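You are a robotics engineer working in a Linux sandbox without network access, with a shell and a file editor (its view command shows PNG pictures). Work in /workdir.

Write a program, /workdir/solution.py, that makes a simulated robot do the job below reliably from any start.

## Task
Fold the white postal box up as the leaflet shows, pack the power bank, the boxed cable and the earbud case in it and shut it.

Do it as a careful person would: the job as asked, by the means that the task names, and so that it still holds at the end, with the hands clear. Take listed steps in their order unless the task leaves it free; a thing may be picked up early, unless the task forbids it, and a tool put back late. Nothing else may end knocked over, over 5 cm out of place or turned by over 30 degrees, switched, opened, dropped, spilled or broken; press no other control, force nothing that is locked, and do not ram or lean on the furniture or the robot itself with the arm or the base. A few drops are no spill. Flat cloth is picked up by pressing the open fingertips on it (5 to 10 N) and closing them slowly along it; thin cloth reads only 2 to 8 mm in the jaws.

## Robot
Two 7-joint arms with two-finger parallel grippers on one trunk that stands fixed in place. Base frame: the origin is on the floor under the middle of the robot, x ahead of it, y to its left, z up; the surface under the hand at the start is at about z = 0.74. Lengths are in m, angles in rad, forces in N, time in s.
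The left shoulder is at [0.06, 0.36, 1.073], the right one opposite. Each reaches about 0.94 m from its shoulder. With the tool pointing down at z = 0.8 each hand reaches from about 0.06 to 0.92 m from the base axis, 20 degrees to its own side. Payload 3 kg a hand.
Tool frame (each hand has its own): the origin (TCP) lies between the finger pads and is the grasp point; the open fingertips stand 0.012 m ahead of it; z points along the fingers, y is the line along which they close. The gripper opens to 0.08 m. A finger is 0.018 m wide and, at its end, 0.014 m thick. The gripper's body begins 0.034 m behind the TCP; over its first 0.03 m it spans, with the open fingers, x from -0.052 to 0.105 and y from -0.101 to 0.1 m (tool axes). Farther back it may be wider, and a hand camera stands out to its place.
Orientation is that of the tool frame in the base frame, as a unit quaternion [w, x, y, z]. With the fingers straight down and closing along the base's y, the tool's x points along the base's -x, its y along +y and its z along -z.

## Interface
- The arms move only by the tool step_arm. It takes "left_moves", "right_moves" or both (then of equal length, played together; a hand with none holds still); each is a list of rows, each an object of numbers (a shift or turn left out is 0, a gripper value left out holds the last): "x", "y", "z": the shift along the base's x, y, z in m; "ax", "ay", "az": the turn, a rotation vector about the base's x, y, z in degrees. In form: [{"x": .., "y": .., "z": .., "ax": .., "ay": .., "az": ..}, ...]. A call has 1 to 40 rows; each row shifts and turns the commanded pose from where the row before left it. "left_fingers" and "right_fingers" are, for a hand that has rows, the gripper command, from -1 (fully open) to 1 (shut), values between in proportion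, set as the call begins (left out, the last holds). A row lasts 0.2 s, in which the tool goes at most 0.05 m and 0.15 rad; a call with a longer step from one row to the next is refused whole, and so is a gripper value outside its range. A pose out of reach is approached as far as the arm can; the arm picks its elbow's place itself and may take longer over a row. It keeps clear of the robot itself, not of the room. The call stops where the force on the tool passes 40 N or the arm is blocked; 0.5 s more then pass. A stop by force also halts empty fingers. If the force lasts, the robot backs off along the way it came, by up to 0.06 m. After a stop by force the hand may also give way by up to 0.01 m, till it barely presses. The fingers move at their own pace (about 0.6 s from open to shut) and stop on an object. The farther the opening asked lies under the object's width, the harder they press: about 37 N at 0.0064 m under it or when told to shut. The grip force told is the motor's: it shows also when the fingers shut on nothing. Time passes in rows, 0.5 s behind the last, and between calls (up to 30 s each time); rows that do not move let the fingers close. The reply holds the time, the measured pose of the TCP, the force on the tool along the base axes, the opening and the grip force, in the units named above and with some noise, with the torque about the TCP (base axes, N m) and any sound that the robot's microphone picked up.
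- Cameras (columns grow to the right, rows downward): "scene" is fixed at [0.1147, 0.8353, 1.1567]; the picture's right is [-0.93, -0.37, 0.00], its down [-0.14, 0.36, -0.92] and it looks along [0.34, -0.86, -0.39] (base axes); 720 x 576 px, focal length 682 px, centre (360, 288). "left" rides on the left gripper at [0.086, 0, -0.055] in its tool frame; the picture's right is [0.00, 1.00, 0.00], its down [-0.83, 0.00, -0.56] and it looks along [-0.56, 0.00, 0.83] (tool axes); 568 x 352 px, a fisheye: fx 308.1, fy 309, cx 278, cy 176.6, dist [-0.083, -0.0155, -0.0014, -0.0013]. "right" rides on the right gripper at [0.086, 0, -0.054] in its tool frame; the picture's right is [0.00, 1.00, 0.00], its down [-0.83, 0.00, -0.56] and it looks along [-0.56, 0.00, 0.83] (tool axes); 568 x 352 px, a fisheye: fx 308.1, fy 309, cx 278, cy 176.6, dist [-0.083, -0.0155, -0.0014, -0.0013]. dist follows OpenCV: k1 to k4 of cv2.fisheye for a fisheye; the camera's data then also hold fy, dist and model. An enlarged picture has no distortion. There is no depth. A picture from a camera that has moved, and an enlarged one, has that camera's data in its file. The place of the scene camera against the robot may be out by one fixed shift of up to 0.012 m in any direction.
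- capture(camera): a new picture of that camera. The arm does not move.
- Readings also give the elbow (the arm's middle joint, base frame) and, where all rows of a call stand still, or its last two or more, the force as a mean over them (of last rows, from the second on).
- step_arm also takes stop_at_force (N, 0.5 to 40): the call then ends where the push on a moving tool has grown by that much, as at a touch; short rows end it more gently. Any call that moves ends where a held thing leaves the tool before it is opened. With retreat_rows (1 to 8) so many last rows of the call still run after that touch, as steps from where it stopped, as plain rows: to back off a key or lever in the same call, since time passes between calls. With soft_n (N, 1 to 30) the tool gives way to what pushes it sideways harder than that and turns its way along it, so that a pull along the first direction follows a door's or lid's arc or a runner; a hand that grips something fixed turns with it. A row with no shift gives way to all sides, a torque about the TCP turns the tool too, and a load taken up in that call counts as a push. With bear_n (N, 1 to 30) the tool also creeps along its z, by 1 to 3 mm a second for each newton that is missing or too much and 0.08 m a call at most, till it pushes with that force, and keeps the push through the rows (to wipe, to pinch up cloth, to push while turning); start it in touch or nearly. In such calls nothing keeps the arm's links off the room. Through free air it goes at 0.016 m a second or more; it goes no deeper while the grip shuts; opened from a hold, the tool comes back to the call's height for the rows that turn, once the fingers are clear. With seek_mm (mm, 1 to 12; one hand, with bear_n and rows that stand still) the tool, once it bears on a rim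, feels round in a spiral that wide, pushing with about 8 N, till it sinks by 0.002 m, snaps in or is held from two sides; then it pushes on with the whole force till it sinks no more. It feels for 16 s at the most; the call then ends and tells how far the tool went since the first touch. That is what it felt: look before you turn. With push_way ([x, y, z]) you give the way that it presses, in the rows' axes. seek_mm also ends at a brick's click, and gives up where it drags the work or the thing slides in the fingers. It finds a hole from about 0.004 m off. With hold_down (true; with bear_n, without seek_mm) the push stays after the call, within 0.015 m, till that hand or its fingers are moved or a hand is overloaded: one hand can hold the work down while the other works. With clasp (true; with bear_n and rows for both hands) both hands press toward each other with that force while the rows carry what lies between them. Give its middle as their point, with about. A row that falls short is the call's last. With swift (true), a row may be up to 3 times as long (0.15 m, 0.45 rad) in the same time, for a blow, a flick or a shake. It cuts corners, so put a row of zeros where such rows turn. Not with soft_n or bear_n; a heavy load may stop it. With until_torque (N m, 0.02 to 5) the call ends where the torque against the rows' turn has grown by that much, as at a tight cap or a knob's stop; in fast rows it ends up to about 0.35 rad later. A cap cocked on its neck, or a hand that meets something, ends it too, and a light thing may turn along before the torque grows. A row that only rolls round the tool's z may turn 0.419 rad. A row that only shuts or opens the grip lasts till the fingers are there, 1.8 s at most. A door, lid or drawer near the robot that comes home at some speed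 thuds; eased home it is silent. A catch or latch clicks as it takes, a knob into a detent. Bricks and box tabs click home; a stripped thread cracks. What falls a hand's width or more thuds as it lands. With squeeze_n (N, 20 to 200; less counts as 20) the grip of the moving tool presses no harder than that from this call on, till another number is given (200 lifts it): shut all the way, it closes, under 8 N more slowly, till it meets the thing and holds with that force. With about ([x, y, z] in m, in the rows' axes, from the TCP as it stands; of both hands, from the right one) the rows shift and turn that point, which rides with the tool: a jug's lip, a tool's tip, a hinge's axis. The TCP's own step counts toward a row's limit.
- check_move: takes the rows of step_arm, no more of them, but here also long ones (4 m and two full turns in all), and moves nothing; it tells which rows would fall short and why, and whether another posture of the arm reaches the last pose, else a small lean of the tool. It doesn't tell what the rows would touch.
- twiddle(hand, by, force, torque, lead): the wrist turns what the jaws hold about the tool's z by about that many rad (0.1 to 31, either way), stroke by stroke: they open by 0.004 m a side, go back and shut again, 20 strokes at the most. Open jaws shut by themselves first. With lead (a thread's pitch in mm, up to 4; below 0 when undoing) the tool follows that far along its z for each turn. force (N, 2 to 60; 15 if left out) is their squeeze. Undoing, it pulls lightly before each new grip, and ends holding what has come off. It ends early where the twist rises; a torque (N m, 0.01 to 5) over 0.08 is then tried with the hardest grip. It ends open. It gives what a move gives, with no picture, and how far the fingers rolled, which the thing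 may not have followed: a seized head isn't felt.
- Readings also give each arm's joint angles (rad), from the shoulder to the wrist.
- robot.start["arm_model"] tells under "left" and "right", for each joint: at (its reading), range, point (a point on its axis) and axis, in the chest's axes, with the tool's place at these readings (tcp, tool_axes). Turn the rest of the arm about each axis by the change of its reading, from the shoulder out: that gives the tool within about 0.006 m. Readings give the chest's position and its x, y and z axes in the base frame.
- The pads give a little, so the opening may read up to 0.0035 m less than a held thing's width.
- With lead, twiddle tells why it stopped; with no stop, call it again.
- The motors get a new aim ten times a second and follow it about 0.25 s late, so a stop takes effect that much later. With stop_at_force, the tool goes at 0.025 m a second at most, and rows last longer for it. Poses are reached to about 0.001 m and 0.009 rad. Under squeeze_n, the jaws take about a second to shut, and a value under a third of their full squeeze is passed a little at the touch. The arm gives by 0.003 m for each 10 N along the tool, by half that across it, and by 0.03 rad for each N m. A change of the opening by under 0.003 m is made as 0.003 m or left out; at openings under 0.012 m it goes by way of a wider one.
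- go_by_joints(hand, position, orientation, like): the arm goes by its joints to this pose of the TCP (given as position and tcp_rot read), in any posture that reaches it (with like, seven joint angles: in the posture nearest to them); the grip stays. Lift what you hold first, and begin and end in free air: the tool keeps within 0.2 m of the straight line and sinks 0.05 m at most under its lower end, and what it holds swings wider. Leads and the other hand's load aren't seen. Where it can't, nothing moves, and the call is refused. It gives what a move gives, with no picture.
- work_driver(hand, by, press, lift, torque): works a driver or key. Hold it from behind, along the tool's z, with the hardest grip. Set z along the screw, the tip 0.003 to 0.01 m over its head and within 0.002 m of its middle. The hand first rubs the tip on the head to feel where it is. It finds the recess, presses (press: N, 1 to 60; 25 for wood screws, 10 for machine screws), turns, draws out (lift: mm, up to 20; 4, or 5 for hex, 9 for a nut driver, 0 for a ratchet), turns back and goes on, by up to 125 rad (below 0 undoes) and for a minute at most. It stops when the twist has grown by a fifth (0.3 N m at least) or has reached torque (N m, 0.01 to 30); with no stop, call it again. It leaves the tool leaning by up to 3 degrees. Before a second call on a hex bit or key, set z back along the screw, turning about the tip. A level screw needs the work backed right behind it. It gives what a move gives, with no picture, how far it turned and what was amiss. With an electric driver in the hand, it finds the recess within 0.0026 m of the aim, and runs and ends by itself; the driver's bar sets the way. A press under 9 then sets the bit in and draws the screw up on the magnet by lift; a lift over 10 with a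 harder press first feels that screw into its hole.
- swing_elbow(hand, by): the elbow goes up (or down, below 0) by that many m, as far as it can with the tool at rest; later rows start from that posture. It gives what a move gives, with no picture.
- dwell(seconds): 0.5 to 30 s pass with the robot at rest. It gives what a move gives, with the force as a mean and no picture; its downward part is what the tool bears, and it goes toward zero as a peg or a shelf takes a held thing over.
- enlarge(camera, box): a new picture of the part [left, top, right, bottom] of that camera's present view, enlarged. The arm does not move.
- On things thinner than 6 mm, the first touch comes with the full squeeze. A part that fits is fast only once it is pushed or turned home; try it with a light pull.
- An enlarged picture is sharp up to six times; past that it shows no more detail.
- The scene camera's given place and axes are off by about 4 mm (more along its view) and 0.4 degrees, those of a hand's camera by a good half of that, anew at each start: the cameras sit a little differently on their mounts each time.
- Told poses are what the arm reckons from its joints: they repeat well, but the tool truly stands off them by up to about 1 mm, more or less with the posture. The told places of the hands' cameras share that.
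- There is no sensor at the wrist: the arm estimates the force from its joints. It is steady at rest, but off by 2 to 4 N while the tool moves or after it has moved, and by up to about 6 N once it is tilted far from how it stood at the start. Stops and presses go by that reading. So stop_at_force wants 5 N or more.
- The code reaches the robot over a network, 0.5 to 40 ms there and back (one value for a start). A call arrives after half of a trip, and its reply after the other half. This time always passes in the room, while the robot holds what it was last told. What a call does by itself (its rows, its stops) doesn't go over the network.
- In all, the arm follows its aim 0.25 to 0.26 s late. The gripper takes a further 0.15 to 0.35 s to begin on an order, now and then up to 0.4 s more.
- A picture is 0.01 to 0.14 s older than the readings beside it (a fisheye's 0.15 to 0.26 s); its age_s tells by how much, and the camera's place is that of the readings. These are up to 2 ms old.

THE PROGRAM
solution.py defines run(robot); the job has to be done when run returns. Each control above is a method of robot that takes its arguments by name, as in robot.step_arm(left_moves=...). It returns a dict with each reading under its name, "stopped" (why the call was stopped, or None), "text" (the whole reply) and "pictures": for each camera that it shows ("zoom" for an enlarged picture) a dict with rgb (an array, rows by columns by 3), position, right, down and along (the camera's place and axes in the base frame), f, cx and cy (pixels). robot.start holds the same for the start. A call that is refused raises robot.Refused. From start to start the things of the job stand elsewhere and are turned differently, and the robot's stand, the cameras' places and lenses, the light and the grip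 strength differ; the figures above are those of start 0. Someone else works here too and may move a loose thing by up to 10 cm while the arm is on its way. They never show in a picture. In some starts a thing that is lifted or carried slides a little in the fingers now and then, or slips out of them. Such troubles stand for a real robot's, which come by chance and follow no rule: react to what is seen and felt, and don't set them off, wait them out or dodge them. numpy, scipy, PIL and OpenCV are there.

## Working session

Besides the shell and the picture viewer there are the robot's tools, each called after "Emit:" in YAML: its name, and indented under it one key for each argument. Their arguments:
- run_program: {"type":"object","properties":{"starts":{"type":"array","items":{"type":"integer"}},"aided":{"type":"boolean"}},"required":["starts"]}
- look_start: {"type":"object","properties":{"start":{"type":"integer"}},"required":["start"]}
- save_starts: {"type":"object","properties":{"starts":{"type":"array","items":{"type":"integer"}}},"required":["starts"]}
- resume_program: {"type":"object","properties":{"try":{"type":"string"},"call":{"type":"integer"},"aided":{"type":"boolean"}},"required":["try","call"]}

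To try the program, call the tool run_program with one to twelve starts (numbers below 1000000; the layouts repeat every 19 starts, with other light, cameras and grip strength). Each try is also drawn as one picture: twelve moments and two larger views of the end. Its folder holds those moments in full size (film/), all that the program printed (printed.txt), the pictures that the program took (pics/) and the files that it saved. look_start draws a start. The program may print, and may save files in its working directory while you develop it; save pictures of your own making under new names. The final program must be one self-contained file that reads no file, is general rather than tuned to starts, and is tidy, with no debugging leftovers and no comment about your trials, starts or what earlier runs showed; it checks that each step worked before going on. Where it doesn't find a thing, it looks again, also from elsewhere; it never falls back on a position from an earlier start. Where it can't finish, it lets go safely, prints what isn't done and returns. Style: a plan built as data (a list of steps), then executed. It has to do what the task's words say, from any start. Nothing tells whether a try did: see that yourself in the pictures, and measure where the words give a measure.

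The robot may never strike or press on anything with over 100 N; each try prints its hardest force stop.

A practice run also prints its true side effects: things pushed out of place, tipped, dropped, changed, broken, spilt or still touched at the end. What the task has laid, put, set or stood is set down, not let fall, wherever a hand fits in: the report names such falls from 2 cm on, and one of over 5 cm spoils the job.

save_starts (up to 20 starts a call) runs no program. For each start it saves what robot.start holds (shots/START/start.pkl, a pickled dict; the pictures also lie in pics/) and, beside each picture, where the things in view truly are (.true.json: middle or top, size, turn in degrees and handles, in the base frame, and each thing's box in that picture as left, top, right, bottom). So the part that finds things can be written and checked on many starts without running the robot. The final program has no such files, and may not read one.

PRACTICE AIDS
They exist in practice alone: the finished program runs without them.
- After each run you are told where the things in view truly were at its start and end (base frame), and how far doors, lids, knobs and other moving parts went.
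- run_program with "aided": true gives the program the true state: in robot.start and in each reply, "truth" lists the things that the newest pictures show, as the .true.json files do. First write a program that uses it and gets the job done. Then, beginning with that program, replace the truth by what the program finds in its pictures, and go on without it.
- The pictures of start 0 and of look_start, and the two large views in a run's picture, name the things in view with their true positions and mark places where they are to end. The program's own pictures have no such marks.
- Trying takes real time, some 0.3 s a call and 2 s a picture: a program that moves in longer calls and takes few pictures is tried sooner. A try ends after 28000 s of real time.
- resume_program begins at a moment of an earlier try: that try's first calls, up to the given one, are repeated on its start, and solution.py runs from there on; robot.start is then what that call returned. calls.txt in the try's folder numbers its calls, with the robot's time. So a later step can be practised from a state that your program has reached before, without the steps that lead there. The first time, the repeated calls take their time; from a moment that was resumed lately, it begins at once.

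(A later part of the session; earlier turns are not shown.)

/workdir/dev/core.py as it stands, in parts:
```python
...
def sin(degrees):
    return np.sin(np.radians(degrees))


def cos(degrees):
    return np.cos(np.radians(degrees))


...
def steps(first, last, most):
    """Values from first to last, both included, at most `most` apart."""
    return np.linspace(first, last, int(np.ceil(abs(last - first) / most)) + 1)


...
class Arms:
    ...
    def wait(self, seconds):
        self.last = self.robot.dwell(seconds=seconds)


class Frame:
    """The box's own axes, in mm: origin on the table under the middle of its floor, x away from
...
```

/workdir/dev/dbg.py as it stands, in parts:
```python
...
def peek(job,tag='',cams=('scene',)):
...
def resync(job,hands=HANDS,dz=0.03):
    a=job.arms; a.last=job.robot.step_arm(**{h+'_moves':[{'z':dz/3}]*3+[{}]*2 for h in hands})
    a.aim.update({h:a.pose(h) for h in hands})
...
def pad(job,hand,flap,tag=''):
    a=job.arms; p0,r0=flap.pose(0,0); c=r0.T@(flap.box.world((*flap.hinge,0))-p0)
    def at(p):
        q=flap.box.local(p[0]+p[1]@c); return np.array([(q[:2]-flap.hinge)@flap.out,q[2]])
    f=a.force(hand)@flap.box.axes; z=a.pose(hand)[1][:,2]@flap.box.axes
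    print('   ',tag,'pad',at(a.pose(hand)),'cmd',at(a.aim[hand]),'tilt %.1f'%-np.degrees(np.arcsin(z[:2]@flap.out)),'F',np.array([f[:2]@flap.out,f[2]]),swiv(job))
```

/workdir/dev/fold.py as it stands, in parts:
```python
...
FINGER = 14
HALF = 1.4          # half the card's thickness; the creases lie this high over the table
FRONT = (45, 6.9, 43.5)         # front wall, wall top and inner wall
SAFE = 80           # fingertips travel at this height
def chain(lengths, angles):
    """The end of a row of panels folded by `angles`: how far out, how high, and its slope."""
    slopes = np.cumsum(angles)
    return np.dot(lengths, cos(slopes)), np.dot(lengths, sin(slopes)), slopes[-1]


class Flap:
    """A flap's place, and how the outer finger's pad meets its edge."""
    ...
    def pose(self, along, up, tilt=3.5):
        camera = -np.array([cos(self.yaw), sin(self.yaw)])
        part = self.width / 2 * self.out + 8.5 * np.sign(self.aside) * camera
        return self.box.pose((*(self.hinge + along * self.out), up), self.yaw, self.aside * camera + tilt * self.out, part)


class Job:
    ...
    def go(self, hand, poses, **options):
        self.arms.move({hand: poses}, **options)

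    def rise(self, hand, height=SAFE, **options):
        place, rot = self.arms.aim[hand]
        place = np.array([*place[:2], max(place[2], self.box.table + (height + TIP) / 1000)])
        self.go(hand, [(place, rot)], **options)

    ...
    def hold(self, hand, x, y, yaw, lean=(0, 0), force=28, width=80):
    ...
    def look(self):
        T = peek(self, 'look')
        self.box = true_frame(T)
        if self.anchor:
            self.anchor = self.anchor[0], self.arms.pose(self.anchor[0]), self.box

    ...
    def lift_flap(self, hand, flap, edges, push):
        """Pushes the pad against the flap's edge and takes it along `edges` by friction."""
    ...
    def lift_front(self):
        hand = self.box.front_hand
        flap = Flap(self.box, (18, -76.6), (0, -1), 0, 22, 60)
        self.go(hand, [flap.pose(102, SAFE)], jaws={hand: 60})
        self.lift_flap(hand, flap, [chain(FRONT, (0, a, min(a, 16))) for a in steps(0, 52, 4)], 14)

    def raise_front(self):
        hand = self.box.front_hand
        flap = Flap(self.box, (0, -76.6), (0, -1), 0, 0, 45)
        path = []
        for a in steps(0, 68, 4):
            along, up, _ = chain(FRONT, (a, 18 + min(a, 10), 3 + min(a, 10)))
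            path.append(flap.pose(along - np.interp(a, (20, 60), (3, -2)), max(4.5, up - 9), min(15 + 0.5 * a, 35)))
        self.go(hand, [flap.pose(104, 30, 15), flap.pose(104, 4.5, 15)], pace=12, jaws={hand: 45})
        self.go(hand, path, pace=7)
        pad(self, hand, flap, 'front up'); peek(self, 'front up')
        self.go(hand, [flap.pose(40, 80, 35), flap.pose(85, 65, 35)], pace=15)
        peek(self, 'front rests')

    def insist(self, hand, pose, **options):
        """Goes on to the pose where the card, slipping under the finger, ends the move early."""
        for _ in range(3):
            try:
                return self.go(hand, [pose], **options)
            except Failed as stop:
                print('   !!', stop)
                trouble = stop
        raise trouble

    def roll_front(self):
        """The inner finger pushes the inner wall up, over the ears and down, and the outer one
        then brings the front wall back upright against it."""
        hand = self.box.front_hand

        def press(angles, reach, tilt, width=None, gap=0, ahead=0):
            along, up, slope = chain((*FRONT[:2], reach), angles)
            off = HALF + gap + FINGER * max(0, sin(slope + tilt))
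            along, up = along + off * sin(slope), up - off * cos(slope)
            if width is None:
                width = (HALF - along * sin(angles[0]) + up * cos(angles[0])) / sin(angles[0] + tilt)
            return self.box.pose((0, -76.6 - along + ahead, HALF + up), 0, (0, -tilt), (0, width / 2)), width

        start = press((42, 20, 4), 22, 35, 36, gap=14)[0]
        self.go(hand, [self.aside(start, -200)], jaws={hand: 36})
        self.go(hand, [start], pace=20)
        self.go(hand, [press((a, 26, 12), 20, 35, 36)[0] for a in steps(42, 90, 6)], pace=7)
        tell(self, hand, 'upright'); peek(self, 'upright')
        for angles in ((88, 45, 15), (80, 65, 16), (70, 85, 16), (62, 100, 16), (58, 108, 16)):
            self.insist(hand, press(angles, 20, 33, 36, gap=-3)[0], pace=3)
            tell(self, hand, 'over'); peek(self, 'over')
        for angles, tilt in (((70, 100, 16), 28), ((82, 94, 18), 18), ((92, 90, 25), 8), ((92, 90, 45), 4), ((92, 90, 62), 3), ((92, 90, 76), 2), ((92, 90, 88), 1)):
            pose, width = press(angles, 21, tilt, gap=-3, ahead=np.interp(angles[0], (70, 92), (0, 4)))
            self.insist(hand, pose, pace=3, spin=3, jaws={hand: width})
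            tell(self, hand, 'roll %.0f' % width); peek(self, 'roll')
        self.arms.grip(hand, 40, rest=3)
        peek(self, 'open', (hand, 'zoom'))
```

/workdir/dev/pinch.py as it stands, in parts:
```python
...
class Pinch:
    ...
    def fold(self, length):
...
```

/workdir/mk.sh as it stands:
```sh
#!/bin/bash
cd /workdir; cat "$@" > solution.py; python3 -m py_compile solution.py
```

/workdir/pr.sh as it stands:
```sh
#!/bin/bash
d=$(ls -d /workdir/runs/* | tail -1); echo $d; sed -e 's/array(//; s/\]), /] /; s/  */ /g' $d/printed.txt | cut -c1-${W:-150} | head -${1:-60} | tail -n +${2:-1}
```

Emit:
resume_program:
  try: "044_start5"
  call: 86
  aided: true

```text
start 5: the program ran to its end; ended at 190 s after 29 calls; force stops 0; side effects: post box is still touched; picture: runs/047_start5/film.png
truly, at the start (base frame, m): white postal box middle [0.451, 0.046, 0.741], turned 2.0 degrees; power bank middle [0.5, 0.49, 0.75], turned 94.0 degrees; white postal box inside top [0.451, 0.047, 0.743], turned 2.0 degrees; boxed cable middle [0.575, -0.237, 0.75], turned 54.0 degrees; earbud case middle [0.457, -0.36, 0.75], turned -166.0 degrees; white postal box right lid wing middle [0.558, 0.246, 0.741], turned to 0.0 degrees (shut 90.0, open 0.0); box leaflet middle [0.844, 0.251, 0.873], turned -95.0 degrees; white postal box inner wall middle [0.457, -0.105, 0.741], turned to 0.0 degrees (shut 90.0, open 0.0); white postal box right back ear middle [0.572, 0.149, 0.741], turned to 0.0 degrees (shut 90.0, open 0.0); white postal box wall top middle [0.456, -0.079, 0.741], turned to -0.0 degrees (shut 90.0, open 0.0); white postal box right front ear middle [0.579, -0.052, 0.741], turned to -0.0 degrees (shut 90.0, open 0.0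); white postal box front wall middle [0.455, -0.054, 0.741], turned to -0.0 degrees (shut 90.0, open 0.0); white postal box lid middle [0.444, 0.239, 0.741], turned to 0.0 degrees (shut 90.0, open 0.0); white postal box lid flap middle [0.441, 0.328, 0.741], turned to 0.0 degrees (shut 90.0, open 0.0); white postal box back wall middle [0.448, 0.145, 0.741], turned to -0.0 degrees (shut 90.0, open 0.0); white postal box right side middle [0.575, 0.05, 0.741], turned to 0.0 degrees (shut 90.0, open 0.0)
truly, at the end (base frame, m): white postal box middle [0.451, 0.048, 0.741], turned 2.0 degrees; power bank middle [0.5, 0.49, 0.75], turned 94.0 degrees; white postal box inside top [0.451, 0.049, 0.743], turned 2.0 degrees; boxed cable middle [0.575, -0.237, 0.75], turned 54.0 degrees; earbud case middle [0.457, -0.36, 0.75], turned -166.0 degrees; white postal box back wall middle [0.447, 0.147, 0.741], turned to 0.0 degrees (shut 90.0, open 0.0); white postal box inner wall middle [0.456, -0.086, 0.784], turned to 25.5 degrees (shut 90.0, open 0.0); white postal box wall top middle [0.456, -0.072, 0.763], turned to 8.6 degrees (shut 90.0, open 0.0); white postal box front wall middle [0.455, -0.049, 0.751], turned to 25.4 degrees (shut 90.0, open 0.0); white postal box right back ear middle [0.558, 0.149, 0.763], turned to -18.0 degrees (shut 90.0, open 0.0); white postal box left back ear middle [0.332, 0.138, 0.763], turned to -30.5 degrees (shut 90.0, open 0.0); white postal box right side middle [0.554, 0.052, 0.764], turned to 84.6 degrees (shut 90.0, open 0.0); white postal box left side middle [0.348, 0.044, 0.764], turned to 86.9 degrees (shut 90.0, open 0.0); white postal box lid middle [0.443, 0.241, 0.742], turned to -0.0 degrees (shut 90.0, open 0.0);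 white postal box right front ear middle [0.529, -0.02, 0.767], turned to 95.2 degrees (shut 90.0, open 0.0); white postal box left front ear middle [0.379, -0.026, 0.765], turned to 95.9 degrees (shut 90.0, open 0.0)
truly, parts that move: white postal box right lid wing turns from 90 (shut) to 0 (open) degrees: 0 at the start, 0 to 0 on the way, 0 at the end; white postal box inner wall turns from 90 (shut) to 0 (open) degrees: 0 at the start, 0 to 56.4 on the way, 25.5 at the end; white postal box right back ear turns from 90 (shut) to 0 (open) degrees: 0 at the start, -18 to 0 on the way, -18 at the end; white postal box wall top turns from 90 (shut) to 0 (open) degrees: -0 at the start, -0 to 23.4 on the way, 8.6 at the end; white postal box right front ear turns from 90 (shut) to 0 (open) degrees: -0 at the start, -0 to 95.2 on the way, 95.2 at the end; white postal box front wall turns from 90 (shut) to 0 (open) degrees: -0 at the start, -0.1 to 58 on the way, 25.4 at the end; white postal box lid turns from 90 (shut) to 0 (open) degrees: 0 at the start, 0 to 0 on the way, -0 at the end; white postal box lid flap turns from 90 (shut) to 0 (open) degrees: 0 at the start, 0 to 0 on the way, 0 at the end
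    lack 0.5 pad [92.8  1. ] cmd [86.3 -0.5] tilt 2.5 F [13.6  3.8] [33, 30]
    up pad [88.7 20.1] cmd [81.3 19.7] tilt 2.5 F [16.3  1.8] [32, 29]
  ## up t=167 (array([-0. ,  1.4,  1. ]), 2.0, 0) iwall=9 wtop=9 fwall=3 rfear=95 rside=85 lside=87 lfear=96 rbear=-18 lbear=-30
    up pad [81.9 30.9] cmd [74.4 29.3] tilt 2.5 F [14.4  5.8] [32, 28]
  ## up t=168 (array([-0. ,  1.4,  1. ]), 2.0, 0) iwall=17 wtop=22 rfear=95 rside=85 lside=87 lfear=96 rbear=-18 lbear=-30
    up pad [73.4 38.8] cmd [67.5 35.3] tilt 2.4 F [13.1  7.1] [32, 27]
  ## up t=169 (array([-0. ,  1.4,  1. ]), 2.0, 0) iwall=31 wtop=23 rfear=95 rside=85 lside=87 lfear=96 rbear=-18 lbear=-30
    up pad [62.9 44.1] cmd [59.5 39.8] tilt 2.5 F [ 9.2 10.7] [32, 27]
  ## up t=170 (array([-0. ,  1.4,  1. ]), 2.0, 0) iwall=52 wtop=20 rfear=95 rside=85 lfear=96 lside=87 rbear=-18 lbear=-30
    up pad [60. 45.] cmd [56.7 40.9] tilt 2.8 F [8.4 9.5] [33, 27]
  ## up t=171 (array([-0. ,  1.4,  1. ]), 2.0, 0) iwall=56 wtop=19 rfear=95 lfear=96 rside=85 lside=87 rbear=-18 lbear=-30
  ## look t=173 (array([-0. ,  1.4,  1. ]), 2.0, 0) iwall=25 wtop=8 rfear=95 rside=85 lside=87 lfear=96 rbear=-18 lbear=-30
    front up pad [ 4.9 81.4] cmd [ 4.  80.7] tilt 34.7 F [1.4 1.4] [32, 49]
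  ## front up t=180 (array([-0.2, -0.3,  1. ]), 2.0, 0) iwall=46 wtop=19 fwall=58 rfear=95 lfear=96 rside=85 lside=87 rbear=-18 lbear=-30
  ## front rests t=183 (array([-0.2, -0.3,  1. ]), 2.0, 0) iwall=26 wtop=9 fwall=25 rside=85 lside=87 rfear=95 lfear=96 rbear=-18 lbear=-30
    hold l [ 0.7 66.   3.5] err [ 2.2 -1.6 10. ] F [-0.9  1.8 28. ] o=79.9
  ## look t=190 (array([-0.2, -0.3,  1. ]), 2.0, 0) iwall=26 wtop=9 fwall=25 rbear=-18 lbear=-30 rside=85 lside=87 rfear=95 lfear=96
CALL 190.1 0.450798126705512 0.04774905504575833 2.256963164289155
```

```bash
cd /workdir && tail -3 runs/047_start5/calls.txt && python3 - <<'E'
s=open('dev/fold.py').read()
s=s.replace("start = press((42, 20, 4), 22, 35, 36, gap=14)[0]","start = press((22, 10, 20), 22, 35, 36, gap=10)[0]")
s=s.replace("[press((a, 26, 12), 20, 35, 36)[0] for a in steps(42, 90, 6)]","[press((a, 22, 30), 20, 35, 36)[0] for a in steps(20, 90, 6)]")
s=s.replace("((88, 45, 15), (80, 65, 16), (70, 85, 16), (62, 100, 16), (58, 108, 16))","((88, 40, 30), (80, 60, 30), (70, 80, 30), (62, 95, 30))")
s=s.replace("(((70, 100, 16), 28), ((82, 94, 18), 18), ((92, 90, 25), 8), ((92, 90, 45), 4)","(((70, 94, 30), 28), ((82, 90, 30), 18), ((92, 90, 32), 8), ((92, 90, 45), 4)")
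open('dev/fold.py','w').write(s)
E
cat > dev/e16.py <<'E'

def run(robot):
    j=Job(robot); b=j.box=Frame(0.450798126705512,0.04774905504575833,2.257); W,L=b.front_hand,b.lid_hand
    j.roll_front()
E
./mk.sh dev/core.py dev/dbg.py dev/fold.py dev/e16.py
```

```text
113 189.1 s step_arm
114 190.1 s step_arm
115 190.1 s capture
```

Emit:
resume_program:
  try: "047_start5"
  call: 114
  aided: true

```text
start 5: the program crashed; ended at 193 s after 2 calls; force stops 1, the hardest at 40 N; side effects: post box is still touched; picture: runs/048_start5/film.png
truly, at the start (base frame, m): white postal box middle [0.451, 0.046, 0.741], turned 2.0 degrees; power bank middle [0.5, 0.49, 0.75], turned 94.0 degrees; white postal box inside top [0.451, 0.047, 0.743], turned 2.0 degrees; boxed cable middle [0.575, -0.237, 0.75], turned 54.0 degrees; earbud case middle [0.457, -0.36, 0.75], turned -166.0 degrees; white postal box right lid wing middle [0.558, 0.246, 0.741], turned to 0.0 degrees (shut 90.0, open 0.0); box leaflet middle [0.844, 0.251, 0.873], turned -95.0 degrees; white postal box inner wall middle [0.457, -0.105, 0.741], turned to 0.0 degrees (shut 90.0, open 0.0); white postal box right back ear middle [0.572, 0.149, 0.741], turned to 0.0 degrees (shut 90.0, open 0.0); white postal box wall top middle [0.456, -0.079, 0.741], turned to -0.0 degrees (shut 90.0, open 0.0); white postal box right front ear middle [0.579, -0.052, 0.741], turned to -0.0 degrees (shut 90.0, open 0.0); white postal box front wall middle [0.455, -0.054, 0.741], turned to -0.0 degrees (shut 90.0, open 0.0); white postal box lid middle [0.444, 0.239, 0.741], turned to 0.0 degrees (shut 90.0, open 0.0); white postal box lid flap middle [0.441, 0.328, 0.741], turned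 to 0.0 degrees (shut 90.0, open 0.0); white postal box back wall middle [0.448, 0.145, 0.741], turned to -0.0 degrees (shut 90.0, open 0.0); white postal box right side middle [0.575, 0.05, 0.741], turned to 0.0 degrees (shut 90.0, open 0.0)
truly, at the end (base frame, m): white postal box middle [0.451, 0.048, 0.741], turned 2.0 degrees; power bank middle [0.5, 0.49, 0.75], turned 94.0 degrees; white postal box inside top [0.451, 0.05, 0.743], turned 2.0 degrees; white postal box back wall middle [0.447, 0.147, 0.741], turned to 0.0 degrees (shut 90.0, open 0.0); white postal box inner wall middle [0.456, -0.086, 0.784], turned to 25.5 degrees (shut 90.0, open 0.0); white postal box wall top middle [0.456, -0.072, 0.763], turned to 8.6 degrees (shut 90.0, open 0.0); white postal box front wall middle [0.455, -0.049, 0.751], turned to 25.4 degrees (shut 90.0, open 0.0); white postal box right back ear middle [0.558, 0.15, 0.763], turned to -18.0 degrees (shut 90.0, open 0.0); white postal box left back ear middle [0.332, 0.138, 0.763], turned to -30.5 degrees (shut 90.0, open 0.0); white postal box right side middle [0.554, 0.052, 0.764], turned to 84.6 degrees (shut 90.0, open 0.0); white postal box left side middle [0.348, 0.044, 0.764], turned to 86.9 degrees (shut 90.0, open 0.0); white postal box lid middle [0.443, 0.241, 0.741], turned to -0.0 degrees (shut 90.0, open 0.0); white postal box left front ear middle [0.379, -0.025, 0.765], turned to 95.8 degrees (shut 90.0, open 0.0); white postal box right front ear middle [0.529, -0.02, 0.767], turned to 95.2 degrees (shut 90.0, open 0.0); white postal box right lid wing middle [0.557, 0.248, 0.742], turned to 0.0 degrees (shut 90.0, open 0.0); white postal box left lid wing middle [0.329, 0.239, 0.742], turned to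 0.0 degrees (shut 90.0, open 0.0)
truly, parts that move: white postal box right lid wing turns from 90 (shut) to 0 (open) degrees: 0 at the start, 0 to 0 on the way, 0 at the end; white postal box inner wall turns from 90 (shut) to 0 (open) degrees: 0 at the start, 0 to 56.4 on the way, 25.5 at the end; white postal box right back ear turns from 90 (shut) to 0 (open) degrees: 0 at the start, -18 to 0 on the way, -18 at the end; white postal box wall top turns from 90 (shut) to 0 (open) degrees: -0 at the start, -0 to 23.4 on the way, 8.6 at the end; white postal box right front ear turns from 90 (shut) to 0 (open) degrees: -0 at the start, -0 to 95.2 on the way, 95.2 at the end; white postal box front wall turns from 90 (shut) to 0 (open) degrees: -0 at the start, -0.1 to 58 on the way, 25.4 at the end; white postal box lid turns from 90 (shut) to 0 (open) degrees: 0 at the start, 0 to 0 on the way, -0 at the end; white postal box lid flap turns from 90 (shut) to 0 (open) degrees: 0 at the start, 0 to 0 on the way, 0 at the end
Traceback (most recent call last):
  File "solution.py", line 392, in run
    j.roll_front()
    ~~~~~~~~~~~~^^
  File "solution.py", line 377, in roll_front
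    self.go(hand, [start], pace=20)
    ~~~~~~~^^^^^^^^^^^^^^^^^^^^^^^^
  File "solution.py", line 209, in go
    self.arms.move({hand: poses}, **options)
    ~~~~~~~~~~~~~~^^^^^^^^^^^^^^^^^^^^^^^^^^
  File "solution.py", line 85, in move
    raise Failed("the arm stopped: %s" % trouble)
<run_path>.Failed: the arm stopped: stopped in row 4 (right hand): the force on the tool passed its limit at 40 N (the readings are from after the stop); the commanded pose is now the measured one
```

```bash
cd /workdir && ./pr.sh 20
```

```text
/workdir/runs/048_start5
Traceback (most recent call last):
 File "solution.py", line 392, in run
 j.roll_front()
 ~~~~~~~~~~~~^^
 File "solution.py", line 377, in roll_front
 self.go(hand, [start], pace=20)
 ~~~~~~~^^^^^^^^^^^^^^^^^^^^^^^^
 File "solution.py", line 209, in go
 self.arms.move({hand: poses}, **options)
 ~~~~~~~~~~~~~~^^^^^^^^^^^^^^^^^^^^^^^^^^
 File "solution.py", line 85, in move
 raise Failed("the arm stopped: %s" % trouble)
<run_path>.Failed: the arm stopped: stopped in row 4 (right hand): the force on the tool passed its limit at 40 N (the readings are from after the sto
```

```bash
cd /workdir && python3 - <<'E'
s=open('dev/fold.py').read()
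s=s.replace("return self.box.pose((0, -76.6 - along + ahead, HALF + up), 0, (0, -tilt), (0, width / 2)), width","return self.box.pose((0, -76.6 - along + ahead, max(HALF + up, (width + FINGER) * sin(tilt) + 5)), 0, (0, -tilt), (0, width / 2)), width")
s=s.replace("start = press((22, 10, 20), 22, 35, 36, gap=10)[0]","start = press((22, 10, 20), 22, 35, 36, gap=20)[0]")
s=s.replace("for a in steps(20, 90, 6)], pace=7)","for a in steps(26, 90, 6)], pace=7)")
open('dev/fold.py','w').write(s)
E
./mk.sh dev/core.py dev/dbg.py dev/fold.py dev/e16.py
```

```text
(no output)
```

Emit:
resume_program:
  try: "047_start5"
  call: 114
  aided: true

```text
start 5: the program crashed; ended at 220 s after 31 calls; force stops 2, the hardest at 40 N; side effects: post box inner is still touched; post box back is still touched; picture: runs/049_start5/film.png
truly, at the start (base frame, m): white postal box middle [0.451, 0.046, 0.741], turned 2.0 degrees; power bank middle [0.5, 0.49, 0.75], turned 94.0 degrees; white postal box inside top [0.451, 0.047, 0.743], turned 2.0 degrees; boxed cable middle [0.575, -0.237, 0.75], turned 54.0 degrees; earbud case middle [0.457, -0.36, 0.75], turned -166.0 degrees; white postal box right lid wing middle [0.558, 0.246, 0.741], turned to 0.0 degrees (shut 90.0, open 0.0); box leaflet middle [0.844, 0.251, 0.873], turned -95.0 degrees; white postal box inner wall middle [0.457, -0.105, 0.741], turned to 0.0 degrees (shut 90.0, open 0.0); white postal box right back ear middle [0.572, 0.149, 0.741], turned to 0.0 degrees (shut 90.0, open 0.0); white postal box wall top middle [0.456, -0.079, 0.741], turned to -0.0 degrees (shut 90.0, open 0.0); white postal box right front ear middle [0.579, -0.052, 0.741], turned to -0.0 degrees (shut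 90.0, open 0.0); white postal box front wall middle [0.455, -0.054, 0.741], turned to -0.0 degrees (shut 90.0, open 0.0); white postal box lid middle [0.444, 0.239, 0.741], turned to 0.0 degrees (shut 90.0, open 0.0); white postal box lid flap middle [0.441, 0.328, 0.741], turned to 0.0 degrees (shut 90.0, open 0.0); white postal box back wall middle [0.448, 0.145, 0.741], turned to -0.0 degrees (shut 90.0, open 0.0); white postal box right side middle [0.575, 0.05, 0.741], turned to 0.0 degrees (shut 90.0, open 0.0)
truly, at the end (base frame, m): white postal box middle [0.456, 0.05, 0.741], turned 3.0 degrees; power bank middle [0.5, 0.49, 0.75], turned 94.0 degrees; white postal box inside top [0.456, 0.052, 0.743], turned 3.0 degrees; boxed cable middle [0.575, -0.237, 0.75], turned 54.0 degrees; earbud case middle [0.457, -0.36, 0.75], turned -166.0 degrees; white postal box inner wall middle [0.459, -0.015, 0.783], turned to 111.6 degrees (shut 90.0, open 0.0); white postal box wall top middle [0.46, -0.035, 0.789], turned to 15.5 degrees (shut 90.0, open 0.0); white postal box front wall middle [0.46, -0.031, 0.764], turned to 79.0 degrees (shut 90.0, open 0.0); white postal box back wall middle [0.452, 0.149, 0.742], turned to 0.0 degrees (shut 90.0, open 0.0); white postal box left front ear middle [0.386, -0.027, 0.764], turned to 89.5 degrees (shut 90.0, open 0.0); white postal box right front ear middle [0.532, -0.02, 0.764], turned to 88.9 degrees (shut 90.0, open 0.0); white postal box left back ear middle [0.337, 0.14, 0.764], turned to -30.5 degrees (shut 90.0, open 0.0); white postal box right back ear middle [0.561, 0.152, 0.764], turned to -18.0 degrees (shut 90.0, open 0.0); white postal box left side middle [0.355, 0.045, 0.764], turned to 90.0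 degrees (shut 90.0, open 0.0); white postal box lid middle [0.447, 0.243, 0.742], turned to -0.0 degrees (shut 90.0, open 0.0); white postal box right side middle [0.558, 0.055, 0.764], turned to 89.5 degrees (shut 90.0, open 0.0)
truly, parts that move: white postal box right lid wing turns from 90 (shut) to 0 (open) degrees: 0 at the start, 0 to 0 on the way, 0 at the end; white postal box inner wall turns from 90 (shut) to 0 (open) degrees: 0 at the start, 0 to 135.6 on the way, 111.6 at the end; white postal box right back ear turns from 90 (shut) to 0 (open) degrees: 0 at the start, -18 to 0 on the way, -18 at the end; white postal box wall top turns from 90 (shut) to 0 (open) degrees: -0 at the start, -0 to 25.9 on the way, 15.5 at the end; white postal box right front ear turns from 90 (shut) to 0 (open) degrees: -0 at the start, -0 to 102.4 on the way, 88.9 at the end; white postal box front wall turns from 90 (shut) to 0 (open) degrees: -0 at the start, -0 to 91.4 on the way, 79 at the end; white postal box lid turns from 90 (shut) to 0 (open) degrees: 0 at the start, -0.2 to 0 on the way, -0 at the end; white postal box lid flap turns from 90 (shut) to 0 (open) degrees: 0 at the start, 0 to 0 on the way, 0 at the end
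.   3.1] F [ -1.4 -13.7   7.8] o=25.9
  ## roll t=208 (array([0.2, 0.2, 2. ]), 2.0, 1) wtop=22 iwall=110 fwall=91 rfear=91 lfear=91 rbear=-18 lbear=-30 rside=89 lside=90
   !! the arm stopped: stopped in row 2 (right hand): the force on the tool passed its limit at 40 N (the readings are from after the stop) (hand on the other arm); the commanded pose is now the measured one
    roll 22 r [  2.4 -64.1  35.7] err [ 2.4 -2.1  6.8] F [ -2.1 -16.5  15.8] o=20.9
  ## roll t=210 (array([1.4, 5.2, 2. ]), 2.0, 1) wtop=20 iwall=119 fwall=86 rfear=89 lfear=90 rbear=-18 lbear=-30 rside=89 lside=90
   !! the arm stopped: stopped in row 2 (right hand): the held thing left the tool; the commanded pose is now the measured one
   !! the arm stopped: stopped in row 3 (right hand): the held thing left the tool; the commanded pose is now the measured one
    roll 17 r [  3.3 -63.9  37.2] err [ 3.3  0.8 11.1] F [-3.5 -9.1 26.4] o=17.6
  ## roll t=214 (array([2.5, 7.2, 1. ]), 2.0, 0) wtop=18 iwall=123 fwall=87 rfear=89 lfear=89 rbear=-18 lbear=-30 lside=90 rside=89
   !! the arm stopped: stopped in row 1 (right hand): the held thing left the tool; the commanded pose is now the measured one
    roll 12 r [  4.1 -64.   37.1] err [ 4.1  3.2 12. ] F [ 1.7  0.3 24.7] o=11.2
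  ## roll t=217 (array([3.5, 8.1, 1. ]), 2.0, 0) wtop=21 iwall=135 fwall=90 rfear=90 lfear=90 rbear=-18 lbear=-30 lside=90 rside=90
    roll 7 r [  4.  -64.1  37.1] err [ 4.   5.3 12. ] F [-0.3  2.  24.8] o=10.8
  ## roll t=219 (array([3.5, 7.1, 1. ]), 2.0, 0) wtop=21 iwall=136 fwall=90 rfear=90 lfear=90 rbear=-18 lbear=-30 lside=90 rside=90
Traceback (most recent call last):
  File "solution.py", line 392, in run
    j.roll_front()
    ~~~~~~~~~~~~^^
  File "solution.py", line 387, in roll_front
    self.arms.grip(hand, 40, rest=3)
    ~~~~~~~~~~~~~~^^^^^^^^^^^^^^^^^^
  File "solution.py", line 96, in grip
    self.move({hand: []}, jaws={hand: width}, **options)
    ~~~~~~~~~^^^^^^^^^^^^^^^^^^^^^^^^^^^^^^^^^^^^^^^^^^^
  File "solution.py", line 85, in move
    raise Failed("the arm stopped: %s" % trouble)
<run_path>.Failed: the arm stopped: stopped in row 1 (left hand): the force on the tool passed its limit at 40 N (the readings are from after the stop); the commanded pose is now the measured one
```

```bash
cd /workdir && ./pr.sh 14
```

```text
/workdir/runs/049_start5
 upright r [ 0.2 -75.8 56.8] err [ 0.2 -1.5 0.3] F [ 0.9 -3.8 1.2] o=35.6
 ## upright t=199 ([0.2, 0.2, 4. ] 2.0, 2) wtop=16 iwall=36 bwall=2 fwall=91 lfear=102 rfear=98 rbear=-18 lbear=-30 rside=84 lside=87
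 over r [ 0.1 -70.6 49.4] err [ 0.1 -0.7 1.4] F [-0.2 -5.6 4.3] o=35.6
 ## over t=200 ([0.2, 0.2, 1. ] 2.0, 0) wtop=23 iwall=49 fwall=91 rfear=102 lfear=109 rbear=-18 lbear=-30 rside=84 lside=87
 over r [ 0.2 -73.2 45.7] err [0.2 1. 3.5] F [0.1 2.5 8.9] o=36.7
 ## over t=201 ([0.2, 0.2, 1. ] 2.0, 0) wtop=25 iwall=61 fwall=88 lfear=96 rfear=95 rbear=-18 lbear=-30 rside=84 lside=87
 over r [ -0.1 -79.8 39.4] err [-0.1 1.3 3.7] F [-2. 2.8 9.5] o=36.7
 ## over t=203 ([0.2, 0.2, 1. ] 2.0, 0) wtop=26 iwall=87 fwall=80 lfear=96 rfear=93 rbear=-18 lbear=-30 rside=85 lside=87
 over r [ 0.1 -82.8 36.2] err [0.1 4. 6.2] F [-0.5 7.5 14.1] o=37.8
 ## over t=204 ([0.2, 0.2, 1. ] 2.0, 0) wtop=26 fwall=78 iwall=96 lfear=92 rfear=88 rbear=-18 lbear=-30 rside=87 lside=89
 roll 25 r [ 0.4 -75.3 36.4] err [0.4 1.1 3.3] F [0.1 0.8 6.9] o=25.2
 ## roll t=205 ([ 0.2, -0.8, 1. ] 2.0, 0) wtop=25 iwall=108 fwall=82 rfear=89 lfear=90 rbear=-18 lbear=-30 rside=89 lside=90
 roll 26 r [ 0.6 -67.9 34.8] err [ 0.6 -0.5 1.3] F [ 1.1 -1.9 1.4] o=25.2
 ## roll t=207 ([ 0.2, -0.8, 1. ] 2.0, 0) wtop=22 iwall=108 fwall=88 rfear=89 lfear=90 rbear=-18 lbear=-30 rside=89 lside=90
```

```bash
cd /workdir && cat > dev/e17.py <<'E'

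def crease_top(j,last=145):
    b=j.box; W=b.front_hand
    flap=Flap(b,(0,-121.6),(0,-1),0,0,45)
    L=49.5
    def behind(a):
        if a<=90:
            inset=np.interp(a,(10,35,60),(6,4,0))
            return flap.pose((L-inset)*cos(a)+HALF*sin(a), max(1.0,HALF+L*sin(a)-np.interp(a,(10,50,90),(9,10,18))), 6)
        r=L-18
        return flap.pose(r*cos(a)+HALF*sin(a),HALF+r*sin(a)-HALF*cos(a),6)
    j.go(W,[flap.pose(L+8,20,6),flap.pose(L+6,1,6)],pace=12,jaws={W:45})
    for lo,hi in ((10,30),(30,50),(50,70),(70,90),(90,115),(115,last)):
        j.go(W,[behind(a) for a in steps(lo,hi,5)],pace=6); pad(j,W,flap,'a=%d'%hi); peek(j)
    j.arms.wait(6)
    j.go(W,[behind(a) for a in steps(last,50,12)[1:]],pace=15); peek(j,'rest')

def run(robot):
    j=Job(robot); b=j.box=Frame(0.45105535,0.0465524,2.032); W,L=b.front_hand,b.lid_hand
    flap = Flap(b, (18, -76.6), (0, -1), 0, 22, 60)
    j.go(W, [flap.pose(102, SAFE)], jaws={W: 60})
    j.lift_flap(W, flap, [chain(FRONT, (0, a, min(a, 16))) for a in steps(0, 32, 4)], 13)
    j.look(); crease_top(j); j.look(); print('CALL',j.arms.last['clock'],j.box.x,j.box.y,j.box.yaw)
E
./mk.sh dev/core.py dev/dbg.py dev/fold.py dev/e17.py
```

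```text
(no output)
```

Emit:
resume_program:
  try: "044_start5"
  call: 86
  aided: true

```text
start 5: the program ran to its end; ended at 190 s after 26 calls; force stops 0; side effects: post box is still touched; picture: runs/050_start5/film.png
truly, at the start (base frame, m): white postal box middle [0.451, 0.046, 0.741], turned 2.0 degrees; power bank middle [0.5, 0.49, 0.75], turned 94.0 degrees; white postal box inside top [0.451, 0.047, 0.743], turned 2.0 degrees; boxed cable middle [0.575, -0.237, 0.75], turned 54.0 degrees; earbud case middle [0.457, -0.36, 0.75], turned -166.0 degrees; white postal box right lid wing middle [0.558, 0.246, 0.741], turned to 0.0 degrees (shut 90.0, open 0.0); box leaflet middle [0.844, 0.251, 0.873], turned -95.0 degrees; white postal box inner wall middle [0.457, -0.105, 0.741], turned to 0.0 degrees (shut 90.0, open 0.0); white postal box right back ear middle [0.572, 0.149, 0.741], turned to 0.0 degrees (shut 90.0, open 0.0); white postal box wall top middle [0.456, -0.079, 0.741], turned to -0.0 degrees (shut 90.0, open 0.0); white postal box right front ear middle [0.579, -0.052, 0.741], turned to -0.0 degrees (shut 90.0, open 0.0); white postal box front wall middle [0.455, -0.054, 0.741], turned to -0.0 degrees (shut 90.0, open 0.0); white postal box lid middle [0.444, 0.239, 0.741], turned to 0.0 degrees (shut 90.0, open 0.0); white postal box lid flap middle [0.441, 0.328, 0.741], turned to 0.0 degrees (shut 90.0, open 0.0); white postal box back wall middle [0.448, 0.145, 0.741], turned to -0.0 degrees (shut 90.0, open 0.0); white postal box right side middle [0.575, 0.05, 0.741], turned to 0.0 degrees (shut 90.0, open 0.0)
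truly, at the end (base frame, m): white postal box middle [0.452, 0.049, 0.741], turned 2.0 degrees; power bank middle [0.5, 0.49, 0.75], turned 94.0 degrees; white postal box inside top [0.452, 0.051, 0.743], turned 2.0 degrees; boxed cable middle [0.575, -0.237, 0.75], turned 54.0 degrees; earbud case middle [0.457, -0.36, 0.75], turned -166.0 degrees; white postal box inner wall middle [0.458, -0.091, 0.764], turned to 9.4 degrees (shut 90.0, open 0.0); white postal box wall top middle [0.457, -0.075, 0.744], turned to 40.6 degrees (shut 90.0, open 0.0); white postal box back wall middle [0.448, 0.149, 0.742], turned to 0.0 degrees (shut 90.0, open 0.0); white postal box front wall middle [0.456, -0.05, 0.742], turned to 0.8 degrees (shut 90.0, open 0.0); white postal box right side middle [0.555, 0.054, 0.764], turned to 84.6 degrees (shut 90.0, open 0.0); white postal box left side middle [0.349, 0.045, 0.764], turned to 86.9 degrees (shut 90.0, open 0.0); white postal box left front ear middle [0.381, -0.024, 0.765], turned to 95.9 degrees (shut 90.0, open 0.0); white postal box right front ear middle [0.53, -0.018, 0.767], turned to 95.2 degrees (shut 90.0, open 0.0); white postal box right back ear middle [0.559, 0.151, 0.763], turned to -18.0 degrees (shut 90.0, open 0.0); white postal box left back ear middle [0.332, 0.14, 0.763], turned to -30.5 degrees (shut 90.0, open 0.0); white postal box lid middle [0.444, 0.242, 0.742], turned to -0.0 degrees (shut 90.0, open 0.0)
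truly, parts that move: white postal box right lid wing turns from 90 (shut) to 0 (open) degrees: 0 at the start, 0 to 0 on the way, 0 at the end; white postal box inner wall turns from 90 (shut) to 0 (open) degrees: 0 at the start, 0 to 24.3 on the way, 9.4 at the end; white postal box right back ear turns from 90 (shut) to 0 (open) degrees: 0 at the start, -18 to 0 on the way, -18 at the end; white postal box wall top turns from 90 (shut) to 0 (open) degrees: -0 at the start, -0 to 72 on the way, 40.6 at the end; white postal box right front ear turns from 90 (shut) to 0 (open) degrees: -0 at the start, -0 to 95.2 on the way, 95.2 at the end; white postal box front wall turns from 90 (shut) to 0 (open) degrees: -0 at the start, -0 to 7.1 on the way, 0.8 at the end; white postal box lid turns from 90 (shut) to 0 (open) degrees: 0 at the start, 0 to 0 on the way, -0 at the end; white postal box lid flap turns from 90 (shut) to 0 (open) degrees: 0 at the start, 0 to 0 on the way, 0 at the end
    lack 0.0 pad [93.6  0.8] cmd [87.4 -0.5] tilt 2.7 F [12.2  4.4] [33, 30]
    up pad [77.4 36.4] cmd [70.9 33.8] tilt 2.5 F [13.1  6. ] [33, 27]
  ## up t=168 (array([-0. ,  1.4,  1. ]), 2.0, 0) iwall=23 wtop=26 rfear=95 rside=85 lside=87 lfear=96 rbear=-18 lbear=-30
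  ## look t=169 (array([-0. ,  1.4,  1. ]), 2.0, 0) iwall=6 wtop=7 rfear=95 rside=85 lside=87 lfear=96 rbear=-18 lbear=-30
    a=30 pad [42.9 17.1] cmd [39.8 16.7] tilt 5.6 F [ 6.3 -0.5] [33, 33]
  ##  t=172 (array([-0.1,  0.2,  1. ]), 2.0, 0) iwall=13 wtop=15 fwall=2 lfear=96 rfear=95 rside=85 lside=87 rbear=-18 lbear=-30
    a=50 pad [35.2 29.9] cmd [31.9 29.3] tilt 5.6 F [ 8.7 -0.1] [33, 34]
  ##  t=174 (array([-0.1,  0.2,  1. ]), 2.0, 0) iwall=19 wtop=22 fwall=5 rfear=95 lfear=96 rside=85 lside=87 rbear=-18 lbear=-30
    a=70 pad [21.4 35.2] cmd [18.2 33.9] tilt 5.6 F [5.5 1.6] [33, 34]
  ##  t=176 (array([-0.1,  0.2,  1. ]), 2.0, 0) iwall=24 wtop=41 fwall=2 rfear=95 lfear=96 rside=85 lside=87 rbear=-18 lbear=-30
    a=90 pad [ 5.3 33.7] cmd [ 1.4 32.9] tilt 6.0 F [10.9  4.1] [33, 34]
  ##  t=177 (array([-0.1,  0.2,  1. ]), 2.0, 0) iwall=22 wtop=56 fwall=7 rfear=95 lfear=96 rside=85 lside=87 rbear=-18 lbear=-30
    a=115 pad [-0.6 32.5] cmd [-12.   30.5] tilt 7.6 F [23.   5.2] [33, 35]
  ##  t=179 (array([0.9, 0.2, 1. ]), 2.0, 0) iwall=22 fwall=5 wtop=71 rfear=95 lfear=96 rside=85 lside=87 rbear=-18 lbear=-30
    a=145 pad [-0.8 32.5] cmd [-25.   20.6] tilt 7.6 F [22.3  4.7] [33, 35]
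  ##  t=181 (array([0.9, 1.2, 1. ]), 2.0, 0) iwall=21 fwall=4 wtop=72 rfear=95 lfear=96 rside=85 lside=87 rbear=-18 lbear=-30
  ## rest t=190 (array([0.9, 1.2, 1. ]), 2.0, 0) iwall=9 wtop=41 rside=85 lside=87 lfear=96 rfear=95 rbear=-18 lbear=-30
  ## look t=190 (array([0.9, 1.2, 1. ]), 2.0, 0) iwall=9 wtop=41 rside=85 lside=87 lfear=96 rfear=95 rbear=-18 lbear=-30
CALL 189.8 0.452 0.04942857142857143 2.4001446241884805
```

```bash
cd /workdir && head -14 runs/050_start5/calls.txt | tail -14; python3 - <<'E'
s=open('dev/fold.py').read()
s=s.replace("[chain(FRONT, (0, a, min(a, 16))) for a in steps(0, 52, 4)], 14)","[chain(FRONT, (0, a, min(a, 16))) for a in steps(0, 30, 4)], 13)")
a=s.index("    def raise_front"); b=s.index("    def insist")
s=s[:a]+'''    def raise_front(self):
        hand = self.box.front_hand
        flap = Flap(self.box, (0, -76.6), (0, -1), 0, 0, 45)

        def behind(angles, inset, tilt):
            along, up, slope = chain(FRONT, angles)
            steep = max(slope, 90 - tilt)
            along += HALF * sin(slope) - inset * cos(slope) - 9 * cos(steep)
            up += HALF - HALF * cos(slope) - inset * sin(slope) - 9 * sin(steep)
            return flap.pose(along, max(up, FINGER * sin(tilt)), tilt)

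        self.go(hand, [flap.pose(103, 20, 6), flap.pose(101, 1, 6)], pace=12, jaws={hand: 45})
        for part in ([behind((0, 6, 5), 5, 6), behind((1, 11, 9), 6, 6), behind((3, 16, 14), 5, 12)], [behind((9, 19, 16), 3, 22), behind((20, 19, 16), 1, 32)],
                     [behind((a, 18, 15), 0, 35) for a in steps(28, 68, 8)]):
            self.go(hand, part, pace=6, spin=5)
            pad(self, hand, flap, 'front up'); peek(self, 'front up')
        self.arms.wait(4)
        self.go(hand, [behind((a, 10, 5), -3, 35) for a in (60, 40, 20)], pace=15)
        peek(self, 'front rests')

'''+s[b:]
s=s.replace("start = press((22, 10, 20), 22, 35, 36, gap=20)[0]","start = press((25, 8, 6), 30, 35, 36, gap=14)[0]")
s=s.replace("[press((a, 22, 30), 20, 35, 36)[0] for a in steps(26, 90, 6)]","[press((a, 18, 14), 24, 35, 36)[0] for a in steps(36, 90, 6)]")
s=s.replace("((88, 40, 30), (80, 60, 30), (70, 80, 30), (62, 95, 30))","((90, 35, 18), (86, 50, 18), (78, 68, 18), (70, 85, 18), (62, 100, 18))")
s=s.replace("self.insist(hand, press(angles, 20, 33, 36, gap=-3)[0], pace=3)","self.insist(hand, press(angles, 22, 33, 36, gap=-3)[0], pace=3)")
a=s.index("        for angles, tilt in (((70, 94")
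s=s[:a]+"        print('CALL',self.arms.last['clock'])\n"
open('dev/fold.py','w').write(s)
E
cat > dev/e18.py <<'E'

def run(robot):
    j=Job(robot); b=j.box=Frame(0.45105535,0.0465524,2.032); W,L=b.front_hand,b.lid_hand
    j.look(); j.raise_front()
    j.rise(W); resync(j,(L,),0.03)
    j.hold(L,0,66,-90,(0,4),force=30); j.look(); print('CALL',j.arms.last['clock'],j.box.x,j.box.y,j.box.yaw)
    j.roll_front()
E
./mk.sh dev/core.py dev/dbg.py dev/fold.py dev/e18.py; grep -n -m12 -A0 capture runs/050_start5/calls.txt | tail -0; sed -n 86,98p runs/050_start5/calls.txt
```

```text
1 3.6 s go_by_joints
2 7.1 s go_by_joints
3 8.8 s step_arm
4 10.6 s step_arm
5 11.5 s step_arm
6 11.5 s capture
7 13.7 s step_arm
8 15.0 s step_arm
9 16.2 s step_arm
10 17.9 s step_arm
11 18.7 s step_arm
12 19.4 s step_arm
13 22.6 s step_arm
14 22.6 s capture
86 158.8 s capture
87 160.0 s step_arm
88 161.3 s step_arm
89 162.5 s step_arm
90 164.2 s step_arm
91 165.0 s step_arm
92 167.5 s step_arm
93 167.5 s capture
94 168.9 s step_arm
95 168.9 s capture
96 170.5 s step_arm
97 172.4 s step_arm
98 172.5 s capture
```

Emit:
resume_program:
  try: "050_start5"
  call: 94
  aided: true

```text
start 5: the program ran to its end; ended at 208 s after 32 calls; force stops 0; side effects: post box is still touched; post box inner is still touched; picture: runs/051_start5/film.png
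truly, at the start (base frame, m): white postal box middle [0.451, 0.046, 0.741], turned 2.0 degrees; power bank middle [0.5, 0.49, 0.75], turned 94.0 degrees; white postal box inside top [0.451, 0.047, 0.743], turned 2.0 degrees; boxed cable middle [0.575, -0.237, 0.75], turned 54.0 degrees; earbud case middle [0.457, -0.36, 0.75], turned -166.0 degrees; white postal box right lid wing middle [0.558, 0.246, 0.741], turned to 0.0 degrees (shut 90.0, open 0.0); box leaflet middle [0.844, 0.251, 0.873], turned -95.0 degrees; white postal box inner wall middle [0.457, -0.105, 0.741], turned to 0.0 degrees (shut 90.0, open 0.0); white postal box right back ear middle [0.572, 0.149, 0.741], turned to 0.0 degrees (shut 90.0, open 0.0); white postal box wall top middle [0.456, -0.079, 0.741], turned to -0.0 degrees (shut 90.0, open 0.0); white postal box right front ear middle [0.579, -0.052, 0.741], turned to -0.0 degrees (shut 90.0, open 0.0); white postal box front wall middle [0.455, -0.054, 0.741], turned to -0.0 degrees (shut 90.0, open 0.0); white postal box lid middle [0.444, 0.239, 0.741], turned to 0.0 degrees (shut 90.0, open 0.0); white postal box lid flap middle [0.441, 0.328, 0.741], turned to 0.0 degrees (shut 90.0, open 0.0); white postal box back wall middle [0.448, 0.145, 0.741], turned to -0.0 degrees (shut 90.0, open 0.0); white postal box right side middle [0.575, 0.05, 0.741], turned to 0.0 degrees (shut 90.0, open 0.0)
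truly, at the end (base frame, m): white postal box middle [0.451, 0.048, 0.741], turned 2.0 degrees; power bank middle [0.5, 0.49, 0.75], turned 94.0 degrees; white postal box inside top [0.451, 0.05, 0.743], turned 2.0 degrees; earbud case middle [0.457, -0.36, 0.75], turned -166.0 degrees; white postal box wall top middle [0.454, -0.038, 0.786], turned to 91.1 degrees (shut 90.0, open 0.0); white postal box front wall middle [0.454, -0.035, 0.763], turned to 73.1 degrees (shut 90.0, open 0.0); white postal box inner wall middle [0.453, -0.013, 0.786], turned to 18.1 degrees (shut 90.0, open 0.0); white postal box back wall middle [0.447, 0.147, 0.742], turned to 0.2 degrees (shut 90.0, open 0.0); white postal box right front ear middle [0.526, -0.022, 0.764], turned to 90.9 degrees (shut 90.0, open 0.0); white postal box left front ear middle [0.381, -0.027, 0.764], turned to 92.7 degrees (shut 90.0, open 0.0); white postal box right back ear middle [0.556, 0.149, 0.764], turned to -18.0 degrees (shut 90.0, open 0.0); white postal box left back ear middle [0.333, 0.138, 0.764], turned to -30.5 degrees (shut 90.0, open 0.0); white postal box right side middle [0.552, 0.052, 0.764], turned to 90.1 degrees (shut 90.0, open 0.0); white postal box left side middle [0.349, 0.044, 0.764], turned to 90.1 degrees (shut 90.0, open 0.0); white postal box lid middle [0.443, 0.241, 0.742], turned to -0.1 degrees (shut 90.0, open 0.0); white postal box right lid wing middle [0.557, 0.248, 0.742], turned to 0.0 degrees (shut 90.0, open 0.0)
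truly, parts that move: white postal box right lid wing turns from 90 (shut) to 0 (open) degrees: 0 at the start, 0 to 0 on the way, 0 at the end; white postal box inner wall turns from 90 (shut) to 0 (open) degrees: 0 at the start, 0 to 23.2 on the way, 18.1 at the end; white postal box right back ear turns from 90 (shut) to 0 (open) degrees: 0 at the start, -18 to 0 on the way, -18 at the end; white postal box wall top turns from 90 (shut) to 0 (open) degrees: -0 at the start, -0 to 91.1 on the way, 91.1 at the end; white postal box right front ear turns from 90 (shut) to 0 (open) degrees: -0 at the start, -0 to 109.7 on the way, 90.9 at the end; white postal box front wall turns from 90 (shut) to 0 (open) degrees: -0 at the start, -0 to 91.9 on the way, 73.1 at the end; white postal box lid turns from 90 (shut) to 0 (open) degrees: 0 at the start, -0.1 to 0 on the way, -0.1 at the end; white postal box lid flap turns from 90 (shut) to 0 (open) degrees: 0 at the start, 0 to 0 on the way, 0 at the end
  ## look t=169 (array([-0. ,  1.4,  1. ]), 2.0, 0) iwall=6 wtop=7 rfear=95 rside=85 lside=87 lfear=96 rbear=-18 lbear=-30
    front up pad [85.6 17.4] cmd [82.6 17. ] tilt 11.4 F [10.1  3.9] [33, 35]
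  ## front up t=173 (array([-0.1,  0.2,  1. ]), 2.0, 0) iwall=16 wtop=18 lfear=96 rfear=95 rside=85 lside=87 rbear=-18 lbear=-30
    front up pad [67.9 47.7] cmd [68.4 47.5] tilt 31.9 F [ 2.3 -1.1] [33, 48]
  ## front up t=175 (array([-0.1,  0.2,  1. ]), 2.0, 0) iwall=17 wtop=20 fwall=19 rfear=95 lfear=96 rside=85 lside=87 rbear=-18 lbear=-30
    front up pad [12.1 85.2] cmd [12.1 84.1] tilt 34.8 F [ 0.6 -0.7] [33, 49]
  ## front up t=178 (array([-0.1,  0.2,  1. ]), 2.0, 0) iwall=14 wtop=17 fwall=69 rside=85 lside=87 rfear=95 lfear=96 rbear=-18 lbear=-30
  ## front rests t=184 (array([-0.1,  0.2,  1. ]), 2.0, 0) iwall=8 wtop=9 fwall=37 rside=85 lside=87 rfear=95 lfear=96 rbear=-18 lbear=-30
    hold l [ 0.3 66.   3.6] err [ 1.  -1.5 10.5] F [-0.1  2.2 28.8] o=79.9
  ## look t=192 (array([-0.1,  0.2,  1. ]), 2.0, 0) iwall=8 wtop=9 fwall=37 rbear=-18 lbear=-30 rside=85 lside=87 rfear=95 lfear=96
CALL 191.7 0.450798126705512 0.04774905504575833 2.256963164289155
    upright r [  0.9 -82.9  67.6] err [ 0.9 -0.6  0.9] F [ 0.1 -3.9  0.6] o=35.6
  ## upright t=201 (array([0.2, 0.2, 6. ]), 2.0, 4) wtop=17 iwall=12 bwall=4 fwall=91 rfear=95 lfear=96 rbear=-18 lbear=-30 rside=85 lside=87
    over r [  1.3 -72.3  57.3] err [ 1.3 -2.5  2.3] F [ 1.2 -8.4  2.9] o=35.3
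  ## over t=203 (array([0.2, 0.2, 5. ]), 2.0, 2) wtop=35 iwall=19 bwall=2 fwall=92 rfear=109 lfear=122 rbear=-18 lbear=-30 rside=84 lside=86
    over r [  1.5 -71.   51.3] err [ 1.5 -1.6  1.8] F [-0.4 -6.5  3.1] o=35.3
  ## over t=204 (array([0.2, 0.2, 1. ]), 2.0, 0) wtop=41 iwall=18 fwall=92 rfear=110 lfear=123 rbear=-18 lbear=-30 rside=84 lside=86
    over r [  1.4 -71.8  48.7] err [1.4 1.9 4.7] F [0.7 2.8 8.3] o=36.7
  ## over t=205 (array([0.2, 0.2, 1. ]), 2.0, 0) wtop=46 iwall=18 fwall=91 rfear=96 lfear=99 rbear=-18 lbear=-30 rside=84 lside=86
    over r [  1.5 -77.6  41.7] err [1.5 1.2 3.8] F [0.8 1.7 7.7] o=36.4
  ## over t=206 (array([0.2, 0.2, 1. ]), 2.0, 0) wtop=75 iwall=18 fwall=80 rfear=95 lfear=96 rbear=-18 lbear=-30 rside=84 lside=86
    over r [  1.3 -82.4  36.8] err [1.3 1.8 4.9] F [ 1.5  3.3 10.6] o=36.7
  ## over t=208 (array([0.2, 0.2, 1. ]), 2.0, 0) wtop=91 fwall=73 iwall=18 rfear=91 lfear=93 rbear=-18 lbear=-30 rside=90 lside=90
CALL 207.6
```

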